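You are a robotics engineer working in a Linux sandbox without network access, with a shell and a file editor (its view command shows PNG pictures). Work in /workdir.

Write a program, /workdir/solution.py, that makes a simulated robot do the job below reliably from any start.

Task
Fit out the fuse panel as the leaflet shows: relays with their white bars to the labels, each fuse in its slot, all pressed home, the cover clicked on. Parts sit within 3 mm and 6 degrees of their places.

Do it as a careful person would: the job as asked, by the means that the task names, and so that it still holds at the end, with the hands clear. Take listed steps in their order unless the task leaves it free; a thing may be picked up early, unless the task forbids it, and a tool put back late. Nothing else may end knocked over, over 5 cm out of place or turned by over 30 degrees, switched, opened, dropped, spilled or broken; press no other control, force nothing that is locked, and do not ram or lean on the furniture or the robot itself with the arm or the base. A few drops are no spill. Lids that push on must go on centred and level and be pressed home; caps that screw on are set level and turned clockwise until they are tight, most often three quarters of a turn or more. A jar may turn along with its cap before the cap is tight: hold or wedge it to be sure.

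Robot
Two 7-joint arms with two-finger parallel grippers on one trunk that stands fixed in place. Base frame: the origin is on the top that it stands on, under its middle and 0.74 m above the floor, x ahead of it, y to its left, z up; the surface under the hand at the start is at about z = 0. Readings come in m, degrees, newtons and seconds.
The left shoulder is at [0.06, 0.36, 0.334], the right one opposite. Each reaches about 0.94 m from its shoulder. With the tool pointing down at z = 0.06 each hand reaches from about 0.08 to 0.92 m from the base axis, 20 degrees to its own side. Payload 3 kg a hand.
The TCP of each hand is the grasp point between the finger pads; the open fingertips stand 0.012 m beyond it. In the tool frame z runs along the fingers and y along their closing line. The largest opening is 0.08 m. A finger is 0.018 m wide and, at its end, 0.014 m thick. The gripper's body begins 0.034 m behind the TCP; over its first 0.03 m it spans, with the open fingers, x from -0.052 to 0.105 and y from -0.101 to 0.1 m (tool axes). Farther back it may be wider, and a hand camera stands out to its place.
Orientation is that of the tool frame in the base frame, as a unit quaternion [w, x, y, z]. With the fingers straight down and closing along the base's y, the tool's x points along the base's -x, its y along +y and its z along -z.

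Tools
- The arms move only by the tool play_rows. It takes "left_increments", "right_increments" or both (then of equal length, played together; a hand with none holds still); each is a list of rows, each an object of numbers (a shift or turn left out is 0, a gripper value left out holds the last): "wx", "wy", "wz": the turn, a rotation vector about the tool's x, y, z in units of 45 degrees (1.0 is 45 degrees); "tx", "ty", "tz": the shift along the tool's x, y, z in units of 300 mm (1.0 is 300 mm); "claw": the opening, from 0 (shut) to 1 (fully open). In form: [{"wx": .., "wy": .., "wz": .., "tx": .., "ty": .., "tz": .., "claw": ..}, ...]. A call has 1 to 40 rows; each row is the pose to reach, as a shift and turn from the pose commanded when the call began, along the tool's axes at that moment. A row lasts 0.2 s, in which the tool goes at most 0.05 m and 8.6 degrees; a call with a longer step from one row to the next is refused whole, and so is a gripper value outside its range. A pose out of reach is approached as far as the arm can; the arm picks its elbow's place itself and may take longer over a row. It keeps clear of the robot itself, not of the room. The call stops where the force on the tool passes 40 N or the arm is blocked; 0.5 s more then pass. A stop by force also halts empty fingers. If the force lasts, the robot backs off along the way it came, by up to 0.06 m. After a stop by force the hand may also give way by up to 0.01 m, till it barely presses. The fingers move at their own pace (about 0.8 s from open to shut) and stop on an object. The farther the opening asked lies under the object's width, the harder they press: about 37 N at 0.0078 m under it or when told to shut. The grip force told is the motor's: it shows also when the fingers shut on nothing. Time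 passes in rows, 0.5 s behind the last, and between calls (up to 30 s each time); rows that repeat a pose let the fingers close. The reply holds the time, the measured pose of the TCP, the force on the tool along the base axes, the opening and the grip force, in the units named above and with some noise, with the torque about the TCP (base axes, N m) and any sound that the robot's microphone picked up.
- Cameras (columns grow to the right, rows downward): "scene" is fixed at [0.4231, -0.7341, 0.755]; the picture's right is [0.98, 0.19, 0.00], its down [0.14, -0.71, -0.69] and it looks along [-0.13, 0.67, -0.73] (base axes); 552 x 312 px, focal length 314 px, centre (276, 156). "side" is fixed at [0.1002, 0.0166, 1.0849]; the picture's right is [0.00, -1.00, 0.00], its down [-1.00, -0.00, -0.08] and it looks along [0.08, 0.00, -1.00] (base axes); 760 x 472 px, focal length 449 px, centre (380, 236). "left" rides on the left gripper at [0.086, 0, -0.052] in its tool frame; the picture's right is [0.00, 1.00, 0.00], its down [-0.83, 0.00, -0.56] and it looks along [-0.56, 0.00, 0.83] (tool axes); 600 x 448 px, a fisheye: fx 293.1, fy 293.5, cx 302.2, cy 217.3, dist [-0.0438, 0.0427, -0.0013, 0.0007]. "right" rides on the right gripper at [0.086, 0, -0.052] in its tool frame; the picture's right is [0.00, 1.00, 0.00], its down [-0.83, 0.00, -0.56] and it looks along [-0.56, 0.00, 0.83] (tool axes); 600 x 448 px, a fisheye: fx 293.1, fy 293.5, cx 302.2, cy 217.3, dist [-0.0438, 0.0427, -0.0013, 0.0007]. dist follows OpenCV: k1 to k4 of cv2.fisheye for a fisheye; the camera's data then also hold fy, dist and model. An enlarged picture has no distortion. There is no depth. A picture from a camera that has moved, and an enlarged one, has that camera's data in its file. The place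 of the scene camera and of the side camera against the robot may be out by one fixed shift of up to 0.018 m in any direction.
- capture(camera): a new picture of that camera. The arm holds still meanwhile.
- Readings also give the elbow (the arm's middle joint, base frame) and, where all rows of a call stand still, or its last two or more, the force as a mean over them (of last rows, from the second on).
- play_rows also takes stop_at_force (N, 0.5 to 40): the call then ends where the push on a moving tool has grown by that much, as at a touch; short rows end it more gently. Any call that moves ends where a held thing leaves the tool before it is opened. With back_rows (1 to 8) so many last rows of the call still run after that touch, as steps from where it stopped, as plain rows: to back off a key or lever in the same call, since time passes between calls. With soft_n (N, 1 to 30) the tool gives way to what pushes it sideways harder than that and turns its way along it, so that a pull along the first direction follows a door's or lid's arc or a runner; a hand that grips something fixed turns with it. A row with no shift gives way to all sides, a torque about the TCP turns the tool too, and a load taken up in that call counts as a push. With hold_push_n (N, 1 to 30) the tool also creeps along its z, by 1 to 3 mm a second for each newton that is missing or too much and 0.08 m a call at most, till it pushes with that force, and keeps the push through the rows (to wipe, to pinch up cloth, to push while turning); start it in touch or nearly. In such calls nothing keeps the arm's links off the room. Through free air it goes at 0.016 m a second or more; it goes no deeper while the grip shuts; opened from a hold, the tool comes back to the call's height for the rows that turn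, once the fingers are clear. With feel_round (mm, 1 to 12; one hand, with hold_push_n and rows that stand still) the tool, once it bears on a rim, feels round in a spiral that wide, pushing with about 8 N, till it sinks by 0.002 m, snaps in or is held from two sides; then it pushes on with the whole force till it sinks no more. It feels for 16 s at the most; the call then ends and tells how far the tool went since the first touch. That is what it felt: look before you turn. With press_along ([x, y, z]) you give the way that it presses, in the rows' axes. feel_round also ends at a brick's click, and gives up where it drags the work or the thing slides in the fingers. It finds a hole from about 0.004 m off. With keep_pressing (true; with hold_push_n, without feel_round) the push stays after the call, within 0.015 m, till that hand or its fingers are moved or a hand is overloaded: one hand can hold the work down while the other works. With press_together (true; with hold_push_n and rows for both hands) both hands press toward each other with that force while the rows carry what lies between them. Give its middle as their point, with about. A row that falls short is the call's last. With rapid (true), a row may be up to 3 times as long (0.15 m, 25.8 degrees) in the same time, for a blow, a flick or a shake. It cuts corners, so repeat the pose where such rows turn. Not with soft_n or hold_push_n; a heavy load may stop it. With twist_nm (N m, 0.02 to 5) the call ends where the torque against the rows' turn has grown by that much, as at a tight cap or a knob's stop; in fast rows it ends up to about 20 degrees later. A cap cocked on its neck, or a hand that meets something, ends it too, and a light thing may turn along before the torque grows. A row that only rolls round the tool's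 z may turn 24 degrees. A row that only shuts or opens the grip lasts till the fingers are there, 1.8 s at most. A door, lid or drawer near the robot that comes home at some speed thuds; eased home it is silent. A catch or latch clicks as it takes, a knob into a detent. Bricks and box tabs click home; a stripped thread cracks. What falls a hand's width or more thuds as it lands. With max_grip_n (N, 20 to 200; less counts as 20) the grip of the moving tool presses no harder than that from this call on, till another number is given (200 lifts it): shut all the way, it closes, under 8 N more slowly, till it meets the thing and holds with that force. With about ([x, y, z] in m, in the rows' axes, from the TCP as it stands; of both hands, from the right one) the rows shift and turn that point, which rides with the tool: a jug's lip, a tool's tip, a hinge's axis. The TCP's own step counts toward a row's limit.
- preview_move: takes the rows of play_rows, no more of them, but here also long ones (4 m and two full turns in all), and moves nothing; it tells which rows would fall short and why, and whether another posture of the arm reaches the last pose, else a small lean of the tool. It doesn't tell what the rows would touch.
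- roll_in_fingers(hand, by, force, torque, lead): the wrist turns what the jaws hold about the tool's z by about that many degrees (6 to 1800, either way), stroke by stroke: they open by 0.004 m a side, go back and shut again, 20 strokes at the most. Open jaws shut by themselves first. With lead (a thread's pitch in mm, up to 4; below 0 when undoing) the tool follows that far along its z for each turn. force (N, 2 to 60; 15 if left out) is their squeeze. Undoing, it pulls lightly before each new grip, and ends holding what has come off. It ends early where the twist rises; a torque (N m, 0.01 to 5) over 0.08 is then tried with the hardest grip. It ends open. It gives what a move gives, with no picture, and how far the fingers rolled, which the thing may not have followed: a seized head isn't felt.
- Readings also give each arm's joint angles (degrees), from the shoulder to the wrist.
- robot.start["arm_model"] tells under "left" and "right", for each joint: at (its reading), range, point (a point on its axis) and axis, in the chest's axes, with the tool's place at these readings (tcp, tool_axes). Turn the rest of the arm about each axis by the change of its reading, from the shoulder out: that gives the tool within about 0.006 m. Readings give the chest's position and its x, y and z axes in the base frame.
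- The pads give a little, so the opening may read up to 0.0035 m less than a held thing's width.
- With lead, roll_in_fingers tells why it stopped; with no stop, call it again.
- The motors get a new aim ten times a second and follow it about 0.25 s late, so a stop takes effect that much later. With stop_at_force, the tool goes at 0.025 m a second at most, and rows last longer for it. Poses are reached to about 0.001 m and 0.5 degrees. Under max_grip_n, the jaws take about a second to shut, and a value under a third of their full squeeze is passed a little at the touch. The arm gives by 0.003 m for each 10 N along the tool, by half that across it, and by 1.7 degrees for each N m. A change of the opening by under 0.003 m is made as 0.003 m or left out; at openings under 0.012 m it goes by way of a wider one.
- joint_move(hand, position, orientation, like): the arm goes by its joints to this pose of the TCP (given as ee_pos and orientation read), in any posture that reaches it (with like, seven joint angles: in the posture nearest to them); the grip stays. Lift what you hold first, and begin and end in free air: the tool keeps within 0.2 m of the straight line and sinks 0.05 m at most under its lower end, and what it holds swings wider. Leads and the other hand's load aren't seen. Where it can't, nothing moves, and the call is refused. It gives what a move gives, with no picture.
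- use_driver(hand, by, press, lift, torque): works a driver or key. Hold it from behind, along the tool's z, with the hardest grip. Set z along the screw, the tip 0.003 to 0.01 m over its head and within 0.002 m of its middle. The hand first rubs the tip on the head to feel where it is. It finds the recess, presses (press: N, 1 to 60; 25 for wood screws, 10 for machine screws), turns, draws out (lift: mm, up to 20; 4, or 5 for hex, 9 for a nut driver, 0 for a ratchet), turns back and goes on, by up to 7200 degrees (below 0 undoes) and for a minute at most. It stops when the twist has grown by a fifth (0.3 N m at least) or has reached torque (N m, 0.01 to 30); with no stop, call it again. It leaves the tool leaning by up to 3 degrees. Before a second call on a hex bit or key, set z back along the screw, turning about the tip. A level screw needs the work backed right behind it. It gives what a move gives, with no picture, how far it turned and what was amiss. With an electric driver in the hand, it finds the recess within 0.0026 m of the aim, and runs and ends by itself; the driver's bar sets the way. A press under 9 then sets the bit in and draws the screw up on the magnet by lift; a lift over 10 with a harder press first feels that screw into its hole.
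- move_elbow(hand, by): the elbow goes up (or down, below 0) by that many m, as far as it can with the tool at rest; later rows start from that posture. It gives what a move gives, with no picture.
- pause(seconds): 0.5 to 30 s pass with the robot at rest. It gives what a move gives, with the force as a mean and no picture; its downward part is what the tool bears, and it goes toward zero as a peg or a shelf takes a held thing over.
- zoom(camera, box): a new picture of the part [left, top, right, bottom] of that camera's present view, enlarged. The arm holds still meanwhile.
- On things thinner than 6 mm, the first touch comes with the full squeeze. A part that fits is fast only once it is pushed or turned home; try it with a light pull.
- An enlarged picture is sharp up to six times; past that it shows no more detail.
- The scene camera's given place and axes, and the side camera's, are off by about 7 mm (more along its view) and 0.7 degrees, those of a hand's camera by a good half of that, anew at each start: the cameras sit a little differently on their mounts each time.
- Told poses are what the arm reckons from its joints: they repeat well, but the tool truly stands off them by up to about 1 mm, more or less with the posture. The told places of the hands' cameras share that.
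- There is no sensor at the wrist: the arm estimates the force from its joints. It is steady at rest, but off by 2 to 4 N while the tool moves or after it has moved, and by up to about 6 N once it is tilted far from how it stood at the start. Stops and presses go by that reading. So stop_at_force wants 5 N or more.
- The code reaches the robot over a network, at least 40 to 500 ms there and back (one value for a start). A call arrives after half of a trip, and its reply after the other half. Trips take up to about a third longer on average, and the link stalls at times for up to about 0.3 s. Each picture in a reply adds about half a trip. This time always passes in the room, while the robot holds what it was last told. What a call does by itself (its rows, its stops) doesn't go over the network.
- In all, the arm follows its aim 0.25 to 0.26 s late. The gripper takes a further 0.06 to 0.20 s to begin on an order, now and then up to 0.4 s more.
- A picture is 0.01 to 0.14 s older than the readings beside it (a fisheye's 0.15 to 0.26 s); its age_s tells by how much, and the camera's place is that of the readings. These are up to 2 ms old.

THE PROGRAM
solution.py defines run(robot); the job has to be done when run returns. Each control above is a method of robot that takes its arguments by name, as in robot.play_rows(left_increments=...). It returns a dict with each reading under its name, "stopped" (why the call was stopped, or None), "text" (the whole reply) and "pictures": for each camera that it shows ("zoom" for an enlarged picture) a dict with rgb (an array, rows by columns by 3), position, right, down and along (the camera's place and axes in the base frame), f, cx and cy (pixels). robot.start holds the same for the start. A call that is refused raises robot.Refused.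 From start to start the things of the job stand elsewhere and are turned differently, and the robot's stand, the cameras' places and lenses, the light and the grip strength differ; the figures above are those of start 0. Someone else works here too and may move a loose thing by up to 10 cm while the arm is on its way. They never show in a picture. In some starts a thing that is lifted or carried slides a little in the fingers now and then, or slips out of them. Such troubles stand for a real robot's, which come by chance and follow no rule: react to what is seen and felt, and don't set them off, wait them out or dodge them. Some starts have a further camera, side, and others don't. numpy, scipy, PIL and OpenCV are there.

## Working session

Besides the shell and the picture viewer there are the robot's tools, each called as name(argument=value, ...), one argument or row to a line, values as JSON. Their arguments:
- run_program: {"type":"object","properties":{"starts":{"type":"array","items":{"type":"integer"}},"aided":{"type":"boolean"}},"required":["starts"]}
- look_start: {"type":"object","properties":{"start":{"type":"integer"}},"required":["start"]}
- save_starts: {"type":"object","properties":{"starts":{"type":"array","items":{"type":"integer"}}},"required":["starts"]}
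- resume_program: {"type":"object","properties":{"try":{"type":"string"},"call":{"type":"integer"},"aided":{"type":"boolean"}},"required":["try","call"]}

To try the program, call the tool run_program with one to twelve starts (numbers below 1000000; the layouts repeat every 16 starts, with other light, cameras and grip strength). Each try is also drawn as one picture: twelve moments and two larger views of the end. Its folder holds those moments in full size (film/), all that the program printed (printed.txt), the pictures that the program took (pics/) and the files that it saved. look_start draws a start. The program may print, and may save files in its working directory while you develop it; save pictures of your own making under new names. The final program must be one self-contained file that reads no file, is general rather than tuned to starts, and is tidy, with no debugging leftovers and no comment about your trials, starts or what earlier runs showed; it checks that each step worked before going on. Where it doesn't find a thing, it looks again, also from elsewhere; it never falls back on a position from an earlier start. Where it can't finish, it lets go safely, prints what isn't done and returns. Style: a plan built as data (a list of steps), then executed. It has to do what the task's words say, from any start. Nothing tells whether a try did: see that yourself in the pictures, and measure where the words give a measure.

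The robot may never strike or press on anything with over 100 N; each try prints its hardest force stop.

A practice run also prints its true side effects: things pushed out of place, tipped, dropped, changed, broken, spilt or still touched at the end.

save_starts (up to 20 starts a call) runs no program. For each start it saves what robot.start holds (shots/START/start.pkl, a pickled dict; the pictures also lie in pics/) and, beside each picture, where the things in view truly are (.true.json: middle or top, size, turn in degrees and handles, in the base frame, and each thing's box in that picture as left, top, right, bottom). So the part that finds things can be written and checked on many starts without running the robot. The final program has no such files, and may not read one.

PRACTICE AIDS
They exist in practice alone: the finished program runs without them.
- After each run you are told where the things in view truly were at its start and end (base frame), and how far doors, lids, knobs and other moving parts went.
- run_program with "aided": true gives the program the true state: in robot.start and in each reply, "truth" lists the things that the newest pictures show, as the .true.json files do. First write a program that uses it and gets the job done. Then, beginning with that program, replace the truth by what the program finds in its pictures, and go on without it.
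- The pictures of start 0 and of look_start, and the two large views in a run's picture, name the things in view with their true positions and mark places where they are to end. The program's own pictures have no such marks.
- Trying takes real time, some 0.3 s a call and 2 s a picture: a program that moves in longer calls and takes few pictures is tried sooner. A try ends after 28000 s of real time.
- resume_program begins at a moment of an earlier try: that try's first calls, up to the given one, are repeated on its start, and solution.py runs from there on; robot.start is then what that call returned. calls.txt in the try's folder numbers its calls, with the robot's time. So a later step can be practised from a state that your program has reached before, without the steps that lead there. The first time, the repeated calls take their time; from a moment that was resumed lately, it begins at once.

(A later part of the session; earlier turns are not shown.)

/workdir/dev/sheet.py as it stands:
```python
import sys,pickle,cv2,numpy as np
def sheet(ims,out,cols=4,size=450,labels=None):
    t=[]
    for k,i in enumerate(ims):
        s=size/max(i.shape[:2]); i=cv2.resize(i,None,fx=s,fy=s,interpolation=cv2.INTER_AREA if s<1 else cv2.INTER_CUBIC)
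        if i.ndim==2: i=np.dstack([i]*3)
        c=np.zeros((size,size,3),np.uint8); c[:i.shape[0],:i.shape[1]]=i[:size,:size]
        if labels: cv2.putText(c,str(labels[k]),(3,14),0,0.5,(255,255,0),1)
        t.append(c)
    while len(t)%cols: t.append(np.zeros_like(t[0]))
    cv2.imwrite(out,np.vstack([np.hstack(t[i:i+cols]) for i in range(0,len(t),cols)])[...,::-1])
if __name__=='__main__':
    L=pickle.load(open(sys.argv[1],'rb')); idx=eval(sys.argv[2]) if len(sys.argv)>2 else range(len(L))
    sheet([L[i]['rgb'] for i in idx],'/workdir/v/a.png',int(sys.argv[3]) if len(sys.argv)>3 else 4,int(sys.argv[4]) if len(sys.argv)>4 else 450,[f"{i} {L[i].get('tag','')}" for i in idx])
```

run_program(
  starts=[205,206,207,208,209,210,211,212,213,214,215,216],
)

```text
start 205: the program ran to its end; ended at 1411 s after 652 calls; force stops 0; side effects: none; picture: runs/030_start205/film.png
truly, at the start (base frame, m): blue fuse middle [0.246, -0.032, 0.004], turned -178.0 degrees; green fuse middle [0.485, 0.2, 0.004], turned 17.0 degrees; yellow fuse middle [0.116, 0.193, 0.004], turned -163.0 degrees; red fuse middle [0.468, -0.023, 0.004], turned -51.0 degrees; orange fuse middle [0.189, 0.062, 0.004], turned -86.0 degrees; yellow fuse middle [0.117, 0.025, 0.004], turned -36.0 degrees; blue fuse middle [0.175, 0.129, 0.004], turned 76.0 degrees; green fuse middle [0.44, -0.09, 0.004], turned 95.0 degrees; grey relay middle [0.154, -0.172, 0.014], turned 163.0 degrees; grey relay middle [0.473, 0.052, 0.014], turned 98.0 degrees; brown relay middle [0.171, -0.082, 0.014], turned -106.0 degrees; clear fuse panel cover middle [0.307, -0.454, 0.03], turned 133.0 degrees; fuse panel leaflet middle [0.607, -0.051, 0.133], turned -91.0 degrees; wooden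 fuse holder middle [0.335, 0.08, 0.009], turned -90.0 degrees; green scrap tray middle [0.32, 0.375, 0.018], turned -90.0 degrees; dirty paper filter middle [0.415, 0.51, 0.028], turned -90.0 degrees
truly, at the end (base frame, m): blue fuse middle [0.288, -0.089, 0.038], turned -90.0 degrees; green fuse middle [0.288, -0.112, 0.038], turned -90.0 degrees; yellow fuse middle [0.288, -0.135, 0.038], turned -90.0 degrees; red fuse middle [0.288, -0.159, 0.038], turned -90.0 degrees; orange fuse middle [0.288, -0.181, 0.038], turned -90.0 degrees; yellow fuse middle [0.288, -0.205, 0.038], turned -90.0 degrees; blue fuse middle [0.288, -0.228, 0.038], turned -90.0 degrees; green fuse middle [0.288, -0.25, 0.038], turned -90.0 degrees; grey relay middle [0.341, -0.17, 0.042], turned -90.0 degrees; grey relay middle [0.341, -0.11, 0.042], turned -90.0 degrees; brown relay middle [0.341, -0.23, 0.042], turned -91.0 degrees; clear fuse panel cover middle [0.31, -0.17, 0.055], turned -90.0 degrees; new paper filter middle [0.285, 0.8, 0.028], turned -90.0 degrees
The panel is fitted out and closed.
real 2401

start 206: the program ran to its end; ended at 1563 s after 711 calls; force stops 0; side effects: none; picture: runs/030_start206/film.png
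truly, at the start (base frame, m): blue fuse middle [0.462, -0.179, 0.004], turned 176.0 degrees; green fuse middle [0.119, -0.092, 0.004], turned 133.0 degrees; yellow fuse middle [0.193, 0.141, 0.004], turned -38.0 degrees; red fuse middle [0.476, 0.051, 0.004], turned -54.0 degrees; orange fuse middle [0.408, 0.199, 0.004], turned -129.0 degrees; yellow fuse middle [0.188, -0.008, 0.004], turned -157.0 degrees; blue fuse middle [0.462, -0.079, 0.004], turned -174.0 degrees; green fuse middle [0.189, -0.234, 0.004], turned 19.0 degrees; grey relay middle [0.457, -0.019, 0.014], turned 77.0 degrees; grey relay middle [0.113, 0.191, 0.014], turned 2.0 degrees; brown relay middle [0.325, 0.255, 0.014], turned -153.0 degrees; clear fuse panel cover middle [0.405, -0.478, 0.03], turned -178.0 degrees; fuse panel leaflet middle [0.619, -0.177, 0.133], turned -91.0 degrees; wooden fuse holder middle [0.335, 0.08, 0.009], turned -90.0 degrees; green scrap tray middle [0.32, 0.375, 0.018], turned -90.0 degrees; dirty paper filter middle [0.415, 0.51, 0.028], turned -90.0 degrees
truly, at the end (base frame, m): blue fuse middle [0.288, -0.089, 0.038], turned -90.0 degrees; green fuse middle [0.288, -0.112, 0.038], turned -90.0 degrees; yellow fuse middle [0.288, -0.204, 0.038], turned -90.0 degrees; red fuse middle [0.288, -0.158, 0.038], turned -90.0 degrees; orange fuse middle [0.288, -0.181, 0.038], turned 90.0 degrees; yellow fuse middle [0.288, -0.136, 0.038], turned -90.0 degrees; blue fuse middle [0.288, -0.228, 0.039], turned -90.0 degrees; green fuse middle [0.288, -0.25, 0.038], turned 90.0 degrees; grey relay middle [0.341, -0.11, 0.042], turned -90.0 degrees; grey relay middle [0.341, -0.17, 0.042], turned -90.0 degrees; brown relay middle [0.341, -0.23, 0.042],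 turned -90.0 degrees; clear fuse panel cover middle [0.31, -0.17, 0.055], turned -90.0 degrees; new paper filter middle [0.285, 0.8, 0.028], turned -90.0 degrees
fit the brown relay: the brown relay is not in the right hand
fit the brown relay: the brown relay isn't where it was
fit the brown relay: the brown relay isn't where it was
fit the orange fuse: the orange fuse is not in the right hand
The panel is fitted out and closed.
real 2862

start 207: the program ran to its end; ended at 2638 s after 850 calls; force stops 0; side effects: none; picture: runs/030_start207/film.png
truly, at the start (base frame, m): blue fuse middle [0.53, 0.099, 0.004], turned -84.0 degrees; green fuse middle [0.401, -0.185, 0.004], turned 156.0 degrees; yellow fuse middle [0.196, 0.189, 0.004], turned 42.0 degrees; red fuse middle [0.204, -0.283, 0.004], turned 124.0 degrees; orange fuse middle [0.475, 0.157, 0.004], turned -3.0 degrees; yellow fuse middle [0.215, -0.099, 0.004], turned -61.0 degrees; blue fuse middle [0.435, -0.114, 0.004], turned 176.0 degrees; green fuse middle [0.319, -0.335, 0.004], turned 46.0 degrees; grey relay middle [0.384, -0.042, 0.014], turned -75.0 degrees; grey relay middle [0.2, -0.006, 0.014], turned 113.0 degrees; brown relay middle [0.405, 0.191, 0.014], turned 174.0 degrees; clear fuse panel cover middle [0.218, -0.533, 0.03], turned 22.0 degrees; fuse panel leaflet middle [0.664, -0.139, 0.133], turned -91.0 degrees; wooden fuse holder middle [0.335, 0.08, 0.009], turned -90.0 degrees
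truly, at the end (base frame, m): blue fuse middle [0.347, 0.086, 0.022], turned 23.0 degrees; green fuse middle [0.288, -0.251, 0.038], turned -90.0 degrees; yellow fuse middle [0.288, -0.204, 0.038], turned -90.0 degrees; red fuse middle [0.288, -0.158, 0.038], turned -90.0 degrees; orange fuse middle [0.288, -0.181, 0.038], turned 90.0 degrees; yellow fuse middle [0.288, -0.135, 0.039], turned -90.0 degrees; blue fuse middle [0.288, -0.228, 0.038], turned -90.0 degrees; green fuse middle [0.569, 0.058, 0.014], turned 179.0 degrees; grey relay middle [0.341, -0.17, 0.042], turned -90.0 degrees; grey relay middle [0.341, -0.11, 0.042], turned -90.0 degrees; brown relay middle [0.341, -0.23, 0.042], turned -90.0 degrees; clear fuse panel cover middle [0.218, -0.533, 0.03], turned 22.0 degrees; new paper filter middle [0.285, 0.8, 0.028], turned -90.0 degrees
fit the green fuse: the green fuse sits badly in the right hand
fit the green fuse: the green fuse is not in the left hand
fit the orange fuse: the orange fuse is not in the left hand
fit the green fuse: the green fuse isn't seen where it was left
fit the green fuse: the green fuse isn't seen where it was left
fit the green fuse: the green fuse isn't where it was
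fit the green fuse: the green fuse isn't seen where it was left
fit the green fuse: the green fuse isn't seen where it was left
fit the green fuse: the green fuse isn't seen where it was left
fit the green fuse: the green fuse isn't seen where it was left
fit the green fuse: the green fuse isn't seen where it was left
fit the green fuse: the green fuse isn't seen where it was left
fit the green fuse: the green fuse isn't seen where it was left
fit the green fuse: the green fuse isn't seen where it was left
fit the green fuse: the green fuse isn't seen where it was left
fit the green fuse: the green fuse isn't seen where it was left
fit the green fuse: the green fuse isn't seen where it was left
fit the green fuse: the green fuse isn't seen where it was left
fit the green fuse: the green fuse isn't seen where it was left
fit the green fuse: the green fuse isn't seen where it was left
fit the green fuse: the green fuse isn't seen where it was left
fit the green fuse: the green fuse isn't seen where it was left
fit the green fuse: the green fuse isn't seen where it was left
Not done: fit the green fuse; fit the blue fuse; put the cover on; clear the hands
real 4476

start 208: the program ran to its end; ended at 1244 s after 649 calls; force stops 0; side effects: none; picture: runs/030_start208/film.png
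truly, at the start (base frame, m): blue fuse middle [0.168, -0.083, 0.004], turned 174.0 degrees; green fuse middle [0.199, 0.115, 0.004], turned 119.0 degrees; yellow fuse middle [0.499, 0.202, 0.004], turned -14.0 degrees; red fuse middle [0.158, 0.213, 0.004], turned -62.0 degrees; orange fuse middle [0.458, -0.006, 0.004], turned 40.0 degrees; yellow fuse middle [0.451, 0.263, 0.004], turned -114.0 degrees; blue fuse middle [0.495, 0.14, 0.004], turned 134.0 degrees; green fuse middle [0.4, 0.056, 0.004], turned 0.0 degrees; grey relay middle [0.285, 0.352, 0.014], turned -101.0 degrees; grey relay middle [0.208, -0.145, 0.014], turned 11.0 degrees; brown relay middle [0.212, 0.049, 0.014], turned -169.0 degrees; clear fuse panel cover middle [0.287, -0.35, 0.03], turned 120.0 degrees; fuse panel leaflet middle [0.646, 0.052, 0.133], turned -94.0 degrees; wooden fuse holder middle [0.335, 0.18, 0.009], turned -90.0 degrees; green scrap tray middle [0.32, 0.475, 0.018], turned -90.0 degrees; dirty paper filter middle [0.415, 0.61, 0.028], turned -90.0 degrees
truly, at the end (base frame, m): blue fuse middle [0.288, 0.01, 0.038], turned -90.0 degrees; green fuse middle [0.288, -0.15, 0.038], turned -90.0 degrees; yellow fuse middle [0.288, -0.104, 0.039], turned -90.0 degrees; red fuse middle [0.288, -0.058, 0.039], turned -90.0 degrees; orange fuse middle [0.288, -0.082, 0.039], turned -90.0 degrees; yellow fuse middle [0.288, -0.035, 0.038], turned -90.0 degrees; blue fuse middle [0.288, -0.127, 0.038], turned -90.0 degrees; green fuse middle [0.288, -0.012, 0.038], turned -90.0 degrees; grey relay middle [0.341, -0.01, 0.042], turned -90.0 degrees; grey relay middle [0.341, -0.07, 0.042], turned -90.0 degrees; brown relay middle [0.341, -0.13, 0.043], turned -90.0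 degrees; clear fuse panel cover middle [0.31, -0.07, 0.055], turned 90.0 degrees; red filter cover middle [0.28, 0.62, 0.052], turned -90.0 degrees; blue-band camshaft middle [0.276, -0.858, 0.031], turned -90.0 degrees; red-band camshaft middle [0.204, -0.858, 0.031], turned -90.0 degrees
fit the grey relay: the grey relay isn't where it was
fit the grey relay: the grey relay isn't where it was
fit the grey relay: the grey relay isn't where it was
fit the grey relay: the grey relay isn't where it was
fit the grey relay: the grey relay isn't where it was
The panel is fitted out and closed.
real 2333

start 209: the program ran to its end; ended at 1272 s after 647 calls; force stops 0; side effects: none; picture: runs/030_start209/film.png
truly, at the start (base frame, m): blue fuse middle [0.479, 0.039, 0.004], turned -153.0 degrees; green fuse middle [0.301, 0.327, 0.004], turned 46.0 degrees; yellow fuse middle [0.385, 0.071, 0.004], turned -151.0 degrees; red fuse middle [0.402, 0.341, 0.004], turned -168.0 degrees; orange fuse middle [0.05, 0.192, 0.004], turned -7.0 degrees; yellow fuse middle [0.503, 0.148, 0.004], turned 20.0 degrees; blue fuse middle [0.402, 0.018, 0.004], turned 101.0 degrees; green fuse middle [0.498, 0.278, 0.004], turned 19.0 degrees; grey relay middle [0.429, -0.035, 0.014], turned 173.0 degrees; grey relay middle [0.423, -0.196, 0.014], turned -70.0 degrees; brown relay middle [0.097, 0.026, 0.014], turned 13.0 degrees; clear fuse panel cover middle [0.238, -0.318, 0.03], turned -52.0 degrees; fuse panel leaflet middle [0.644, 0.056, 0.133], turned -90.0 degrees; wooden fuse holder middle [0.335, 0.18, 0.009], turned -90.0 degrees; green scrap tray middle [0.32, 0.475, 0.018], turned -90.0 degrees
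truly, at the end (base frame, m): blue fuse middle [0.288, -0.128, 0.039], turned -90.0 degrees; green fuse middle [0.288, -0.15, 0.038], turned -90.0 degrees; yellow fuse middle [0.288, -0.104, 0.039], turned -90.0 degrees; red fuse middle [0.288, -0.059, 0.038], turned 90.0 degrees; orange fuse middle [0.288, -0.081, 0.038], turned -90.0 degrees; yellow fuse middle [0.288, -0.035, 0.039], turned -90.0 degrees; blue fuse middle [0.288, 0.011, 0.038], turned -90.0 degrees; green fuse middle [0.288, -0.012, 0.038], turned -90.0 degrees; grey relay middle [0.341, -0.01, 0.042], turned -90.0 degrees; grey relay middle [0.341, -0.07, 0.042], turned -90.0 degrees; brown relay middle [0.341, -0.13, 0.042], turned -90.0 degrees; clear fuse panel cover middle [0.31, -0.07, 0.055], turned 90.0 degrees; red filter cover middle [0.28, 0.62, 0.052], turned -90.0 degrees; blue-band camshaft middle [0.276, -0.858, 0.031], turned -90.0 degrees; red-band camshaft middle [0.204, -0.858, 0.031], turned -90.0 degrees
fit the yellow fuse: the yellow fuse is not in the left hand
The panel is fitted out and closed.
real 2711

start 210: the program ran to its end; ended at 1233 s after 609 calls; force stops 0; side effects: none; picture: runs/030_start210/film.png
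truly, at the start (base frame, m): blue fuse middle [0.342, 0.209, 0.004], turned -171.0 degrees; green fuse middle [0.148, -0.139, 0.004], turned -132.0 degrees; yellow fuse middle [0.331, -0.031, 0.004], turned 105.0 degrees; red fuse middle [0.514, -0.077, 0.004], turned -14.0 degrees; orange fuse middle [0.189, -0.275, 0.004], turned 33.0 degrees; yellow fuse middle [0.393, -0.056, 0.004], turned -162.0 degrees; blue fuse middle [0.474, -0.174, 0.004], turned 48.0 degrees; green fuse middle [0.131, 0.004, 0.004], turned 150.0 degrees; grey relay middle [0.155, -0.206, 0.014], turned -82.0 degrees; grey relay middle [0.489, 0.113, 0.014], turned -151.0 degrees; brown relay middle [0.511, 0.235, 0.014], turned 136.0 degrees; clear fuse panel cover middle [0.294, -0.557, 0.03], turned 36.0 degrees; fuse panel leaflet middle [0.66, -0.116, 0.133], turned -93.0 degrees; dirty paper filter middle [0.415, 0.51, 0.028], turned -90.0 degrees; green scrap tray middle [0.32, 0.375, 0.018], turned -90.0 degrees; wooden fuse holder middle [0.335, 0.08, 0.009], turned -90.0 degrees
truly, at the end (base frame, m): blue fuse middle [0.288, -0.09, 0.038], turned -90.0 degrees; green fuse middle [0.288, -0.251, 0.039], turned -90.0 degrees; yellow fuse middle [0.288, -0.136, 0.039], turned -90.0 degrees; red fuse middle [0.288, -0.159, 0.038], turned -90.0 degrees; orange fuse middle [0.288, -0.182, 0.038], turned -90.0 degrees; yellow fuse middle [0.288, -0.205, 0.038], turned -90.0 degrees; blue fuse middle [0.288, -0.228, 0.038], turned -90.0 degrees; green fuse middle [0.288, -0.113, 0.038], turned -90.0 degrees; grey relay middle [0.341, -0.11, 0.042], turned -91.0 degrees; grey relay middle [0.341, -0.17, 0.042], turned -90.0 degrees; brown relay middle [0.341, -0.23, 0.042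], turned -90.0 degrees; clear fuse panel cover middle [0.31, -0.17, 0.055], turned 90.0 degrees; new paper filter middle [0.285, 0.8, 0.028], turned -90.0 degrees
The panel is fitted out and closed.
real 1989

start 211: the program ran to its end; ended at 1019 s after 555 calls; force stops 0; side effects: none; picture: runs/030_start211/film.png
truly, at the start (base frame, m): blue fuse middle [0.191, -0.047, 0.004], turned -92.0 degrees; green fuse middle [0.44, -0.263, 0.004], turned 15.0 degrees; yellow fuse middle [0.486, -0.047, 0.004], turned -7.0 degrees; red fuse middle [0.307, 0.138, 0.004], turned -100.0 degrees; orange fuse middle [0.5, 0.031, 0.004], turned -179.0 degrees; yellow fuse middle [0.518, -0.156, 0.004], turned -168.0 degrees; blue fuse middle [0.199, -0.139, 0.004], turned 152.0 degrees; green fuse middle [0.452, -0.152, 0.004], turned -160.0 degrees; grey relay middle [0.135, 0.101, 0.014], turned 39.0 degrees; grey relay middle [0.489, 0.103, 0.014], turned 85.0 degrees; brown relay middle [0.44, -0.207, 0.014], turned 162.0 degrees; clear fuse panel cover middle [0.35, -0.561, 0.03], turned 118.0 degrees; fuse panel leaflet middle [0.658, -0.268, 0.133], turned -89.0 degrees; wooden fuse holder middle [0.335, -0.02, 0.009], turned -90.0 degrees
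truly, at the end (base frame, m): blue fuse middle [0.288, -0.19, 0.038], turned -90.0 degrees; green fuse middle [0.288, -0.35, 0.038], turned -90.0 degrees; yellow fuse middle [0.288, -0.235, 0.039], turned -90.0 degrees; red fuse middle [0.288, -0.258, 0.039], turned -90.0 degrees; orange fuse middle [0.288, -0.281, 0.038], turned -90.0 degrees; yellow fuse middle [0.288, -0.304, 0.039], turned -90.0 degrees; blue fuse middle [0.288, -0.328, 0.038], turned -90.0 degrees; green fuse middle [0.288, -0.212, 0.038], turned -90.0 degrees; grey relay middle [0.341, -0.27, 0.043], turned -90.0 degrees; grey relay middle [0.341, -0.21, 0.042], turned -90.0 degrees; brown relay middle [0.341, -0.33, 0.042], turned -90.0 degrees; clear fuse panel cover middle [0.31, -0.27, 0.055], turned -90.0 degrees; yellow foam sleeve middle [0.275, 0.805, 0.026], turned -90.0 degrees; new paper filter middle [0.285, 0.7, 0.028], turned -90.0 degrees
The panel is fitted out and closed.
real 1647

start 212: the program ran to its end; ended at 1224 s after 628 calls; force stops 0; side effects: none; picture: runs/030_start212/film.png
truly, at the start (base frame, m): blue fuse middle [0.254, 0.208, 0.004], turned -148.0 degrees; green fuse middle [0.514, 0.164, 0.004], turned -112.0 degrees; yellow fuse middle [0.407, 0.203, 0.004], turned -2.0 degrees; red fuse middle [0.143, -0.078, 0.004], turned 41.0 degrees; orange fuse middle [0.327, 0.228, 0.004], turned -27.0 degrees; yellow fuse middle [0.079, -0.093, 0.004], turned -111.0 degrees; blue fuse middle [0.127, 0.065, 0.004], turned 33.0 degrees; green fuse middle [0.511, -0.041, 0.004], turned -82.0 degrees; grey relay middle [0.178, -0.235, 0.014], turned -24.0 degrees; grey relay middle [0.423, -0.039, 0.014], turned -77.0 degrees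; brown relay middle [0.464, -0.115, 0.014], turned 5.0 degrees; clear fuse panel cover middle [0.351, -0.53, 0.03], turned -140.0 degrees; fuse panel leaflet middle [0.649, -0.167, 0.133], turned -92.0 degrees; wooden fuse holder middle [0.335, 0.08, 0.009], turned -90.0 degrees
truly, at the end (base frame, m): blue fuse middle [0.288, -0.089, 0.039], turned -90.0 degrees; green fuse middle [0.288, -0.251, 0.038], turned -90.0 degrees; yellow fuse middle [0.288, -0.136, 0.039], turned -90.0 degrees; red fuse middle [0.288, -0.159, 0.039], turned -90.0 degrees; orange fuse middle [0.288, -0.182, 0.039], turned -90.0 degrees; yellow fuse middle [0.288, -0.205, 0.039], turned -90.0 degrees; blue fuse middle [0.288, -0.228, 0.039], turned -90.0 degrees; green fuse middle [0.288, -0.113, 0.039], turned -90.0 degrees; grey relay middle [0.341, -0.11, 0.042], turned -90.0 degrees; grey relay middle [0.341, -0.17, 0.043], turned -90.0 degrees; brown relay middle [0.341, -0.23, 0.042], turned -90.0 degrees; clear fuse panel cover middle [0.31, -0.17, 0.055], turned -90.0 degrees; new paper filter middle [0.285, 0.8, 0.028], turned -90.0 degrees
The panel is fitted out and closed.
real 2189

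start 213: the program ran to its end; ended at 1461 s after 650 calls; force stops 0; side effects: none; picture: runs/030_start213/film.png
truly, at the start (base frame, m): blue fuse middle [0.353, 0.003, 0.004], turned -88.0 degrees; green fuse middle [0.089, 0.101, 0.004], turned -24.0 degrees; yellow fuse middle [0.213, 0.253, 0.004], turned -179.0 degrees; red fuse middle [0.397, -0.086, 0.004], turned -102.0 degrees; orange fuse middle [0.49, -0.129, 0.004], turned 6.0 degrees; yellow fuse middle [0.165, -0.151, 0.004], turned 168.0 degrees; blue fuse middle [0.49, 0.048, 0.004], turned 104.0 degrees; green fuse middle [0.488, 0.123, 0.004], turned -101.0 degrees; grey relay middle [0.402, -0.015, 0.014], turned -88.0 degrees; grey relay middle [0.177, -0.094, 0.014], turned -8.0 degrees; brown relay middle [0.173, -0.004, 0.014], turned 118.0 degrees; clear fuse panel cover middle [0.279, -0.354, 0.03], turned 2.0 degrees; fuse panel leaflet middle [0.652, -0.152, 0.133], turned -82.0 degrees; wooden fuse holder middle [0.335, 0.13, 0.009], turned -90.0 degrees
truly, at the end (base frame, m): blue fuse middle [0.288, -0.177, 0.038], turned -90.0 degrees; green fuse middle [0.288, -0.063, 0.038], turned -90.0 degrees; yellow fuse middle [0.288, -0.154, 0.038], turned -90.0 degrees; red fuse middle [0.288, -0.109, 0.039], turned -90.0 degrees; orange fuse middle [0.288, -0.131, 0.038], turned -90.0 degrees; yellow fuse middle [0.288, -0.086, 0.039], turned 90.0 degrees; blue fuse middle [0.288, -0.04, 0.038], turned -90.0 degrees; green fuse middle [0.288, -0.2, 0.038], turned -90.0 degrees; grey relay middle [0.341, -0.06, 0.042], turned -90.0 degrees; grey relay middle [0.341, -0.12, 0.042], turned -90.0 degrees; brown relay middle [0.341, -0.18, 0.042],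 turned -90.0 degrees; clear fuse panel cover middle [0.31, -0.12, 0.055], turned 90.0 degrees; red filter cover middle [0.28, 0.57, 0.052], turned -90.0 degrees; new paper filter middle [0.285, 0.85, 0.028], turned -90.0 degrees
The panel is fitted out and closed.
real 2623

start 214: the program ran to its end; ended at 1431 s after 658 calls; force stops 0; side effects: none; picture: runs/030_start214/film.png
truly, at the start (base frame, m): blue fuse middle [0.107, -0.176, 0.004], turned -17.0 degrees; green fuse middle [0.165, -0.226, 0.004], turned -152.0 degrees; yellow fuse middle [0.399, -0.142, 0.004], turned -153.0 degrees; red fuse middle [0.488, -0.138, 0.004], turned -173.0 degrees; orange fuse middle [0.479, 0.108, 0.004], turned -160.0 degrees; yellow fuse middle [0.22, 0.162, 0.004], turned 127.0 degrees; blue fuse middle [0.314, 0.134, 0.004], turned -131.0 degrees; green fuse middle [0.505, -0.285, 0.004], turned 77.0 degrees; grey relay middle [0.421, -0.203, 0.014], turned -162.0 degrees; grey relay middle [0.484, -0.22, 0.014], turned -86.0 degrees; brown relay middle [0.484, -0.006, 0.014], turned -78.0 degrees; clear fuse panel cover middle [0.391, -0.583, 0.03], turned -144.0 degrees; fuse panel leaflet middle [0.649, -0.191, 0.133], turned -89.0 degrees; wooden fuse holder middle [0.335, -0.02, 0.009], turned -90.0 degrees; green scrap tray middle [0.32, 0.275, 0.018], turned -90.0 degrees
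truly, at the end (base frame, m): blue fuse middle [0.288, -0.189, 0.038], turned -90.0 degrees; green fuse middle [0.288, -0.212, 0.039], turned -90.0 degrees; yellow fuse middle [0.288, -0.236, 0.038], turned -90.0 degrees; red fuse middle [0.288, -0.259, 0.038], turned -90.0 degrees; orange fuse middle [0.288, -0.282, 0.039], turned -90.0 degrees; yellow fuse middle [0.288, -0.304, 0.039], turned -90.0 degrees; blue fuse middle [0.288, -0.328, 0.039], turned -90.0 degrees; green fuse middle [0.288, -0.35, 0.039], turned -90.0 degrees; grey relay middle [0.341, -0.27, 0.042], turned -90.0 degrees; grey relay middle [0.341, -0.21, 0.042], turned -90.0 degrees; brown relay middle [0.341, -0.33, 0.042], turned -90.0 degrees; clear fuse panel cover middle [0.31, -0.27, 0.055], turned -90.0 degrees; yellow foam sleeve middle [0.275, 0.805, 0.026], turned -90.0 degrees; new paper filter middle [0.285, 0.7, 0.028], turned -90.0 degrees
The panel is fitted out and closed.
real 2344

start 215: the program ran to its end; ended at 2269 s after 902 calls; force stops 0; side effects: none; picture: runs/030_start215/film.png
truly, at the start (base frame, m): blue fuse middle [0.426, -0.159, 0.004], turned 169.0 degrees; green fuse middle [0.503, 0.157, 0.004], turned -71.0 degrees; yellow fuse middle [0.185, 0.129, 0.004], turned 117.0 degrees; red fuse middle [0.176, -0.141, 0.004], turned 13.0 degrees; orange fuse middle [0.342, 0.254, 0.004], turned 173.0 degrees; yellow fuse middle [0.31, 0.194, 0.004], turned -7.0 degrees; blue fuse middle [0.224, -0.06, 0.004], turned -138.0 degrees; green fuse middle [0.467, -0.036, 0.004], turned 69.0 degrees; grey relay middle [0.492, 0.048, 0.014], turned 100.0 degrees; grey relay middle [0.572, 0.137, 0.014], turned 45.0 degrees;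 brown relay middle [0.088, 0.089, 0.014], turned -44.0 degrees; clear fuse panel cover middle [0.306, -0.491, 0.03], turned -93.0 degrees; fuse panel leaflet middle [0.64, -0.147, 0.133], turned -88.0 degrees; wooden fuse holder middle [0.335, 0.08, 0.009], turned -90.0 degrees
truly, at the end (base frame, m): blue fuse middle [0.288, -0.09, 0.038], turned -90.0 degrees; green fuse middle [0.288, -0.251, 0.038], turned -90.0 degrees; yellow fuse middle [0.288, -0.204, 0.039], turned -90.0 degrees; red fuse middle [0.288, -0.158, 0.038], turned -90.0 degrees; orange fuse middle [0.288, -0.181, 0.038], turned -90.0 degrees; yellow fuse middle [0.288, -0.136, 0.039], turned -90.0 degrees; blue fuse middle [0.288, -0.227, 0.039], turned -90.0 degrees; green fuse middle [0.288, -0.112, 0.038], turned -90.0 degrees; grey relay middle [0.341, -0.11, 0.042], turned -90.0 degrees; grey relay middle [0.341, -0.17, 0.043], turned -90.0 degrees; brown relay middle [0.341, -0.23, 0.042], turned -90.0 degrees; clear fuse panel cover middle [0.31, -0.17, 0.055], turned 90.0 degrees; new paper filter middle [0.285, 0.8, 0.028], turned -90.0 degrees
fit the brown relay: the brown relay isn't where it was
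fit the brown relay: the brown relay isn't where it was
fit the brown relay: the brown relay isn't where it was
fit the brown relay: the brown relay isn't where it was
fit the brown relay: the brown relay isn't where it was
fit the brown relay: the brown relay isn't where it was
The panel is fitted out and closed.
real 4176

start 216: the program ran to its end; ended at 1183 s after 665 calls; force stops 0; side effects: none; picture: runs/030_start216/film.png
truly, at the start (base frame, m): blue fuse middle [0.381, 0.427, 0.004], turned 76.0 degrees; green fuse middle [0.262, 0.155, 0.004], turned -30.0 degrees; yellow fuse middle [0.47, 0.252, 0.004], turned -94.0 degrees; red fuse middle [0.351, -0.158, 0.004], turned -97.0 degrees; orange fuse middle [0.448, 0.053, 0.004], turned -122.0 degrees; yellow fuse middle [0.16, 0.17, 0.004], turned -148.0 degrees; blue fuse middle [0.258, 0.427, 0.004], turned 69.0 degrees; green fuse middle [0.151, -0.024, 0.004], turned 106.0 degrees; grey relay middle [0.208, 0.066, 0.014], turned 86.0 degrees; grey relay middle [0.469, 0.195, 0.014], turned -19.0 degrees; brown relay middle [0.427, 0.124, 0.014], turned -165.0 degrees; clear fuse panel cover middle [0.179, -0.175, 0.03], turned -19.0 degrees; fuse panel leaflet middle [0.647, 0.106, 0.133], turned -86.0 degrees; green scrap tray middle [0.32, 0.575, 0.018], turned -90.0 degrees; dirty paper filter middle [0.415, 0.71, 0.028], turned -90.0 degrees; red filter cover middle [0.28, 0.72, 0.052], turned -90.0 degrees
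truly, at the end (base frame, m): blue fuse middle [0.288, -0.027, 0.039], turned -90.0 degrees; green fuse middle [0.288, 0.088, 0.039], turned -90.0 degrees; yellow fuse middle [0.288, 0.065, 0.039], turned -90.0 degrees; red fuse middle [0.288, 0.042, 0.038], turned -90.0 degrees; orange fuse middle [0.288, 0.019, 0.038], turned -90.0 degrees; yellow fuse middle [0.288, -0.004, 0.038], turned -90.0 degrees; blue fuse middle [0.288, 0.111, 0.038], turned -90.0 degrees; green fuse middle [0.288, -0.05, 0.039], turned -90.0 degrees; grey relay middle [0.341, 0.09, 0.042], turned -90.0 degrees; grey relay middle [0.341, 0.03, 0.042], turned -90.0 degrees; brown relay middle [0.341, -0.03, 0.042], turned -90.0 degrees; clear fuse panel cover middle [0.31, 0.03, 0.055], turned -90.0 degrees; red filter cover middle [0.28, 0.72, 0.052], turned -90.0 degrees; blue-band camshaft middle [0.276, -0.758, 0.031], turned -90.0 degrees; red-band camshaft middle [0.204, -0.758, 0.031], turned -90.0 degrees; wooden cam rest middle [0.24, -0.75, 0.016], turned -90.0 degrees
The panel is fitted out and closed.
real 2211
```

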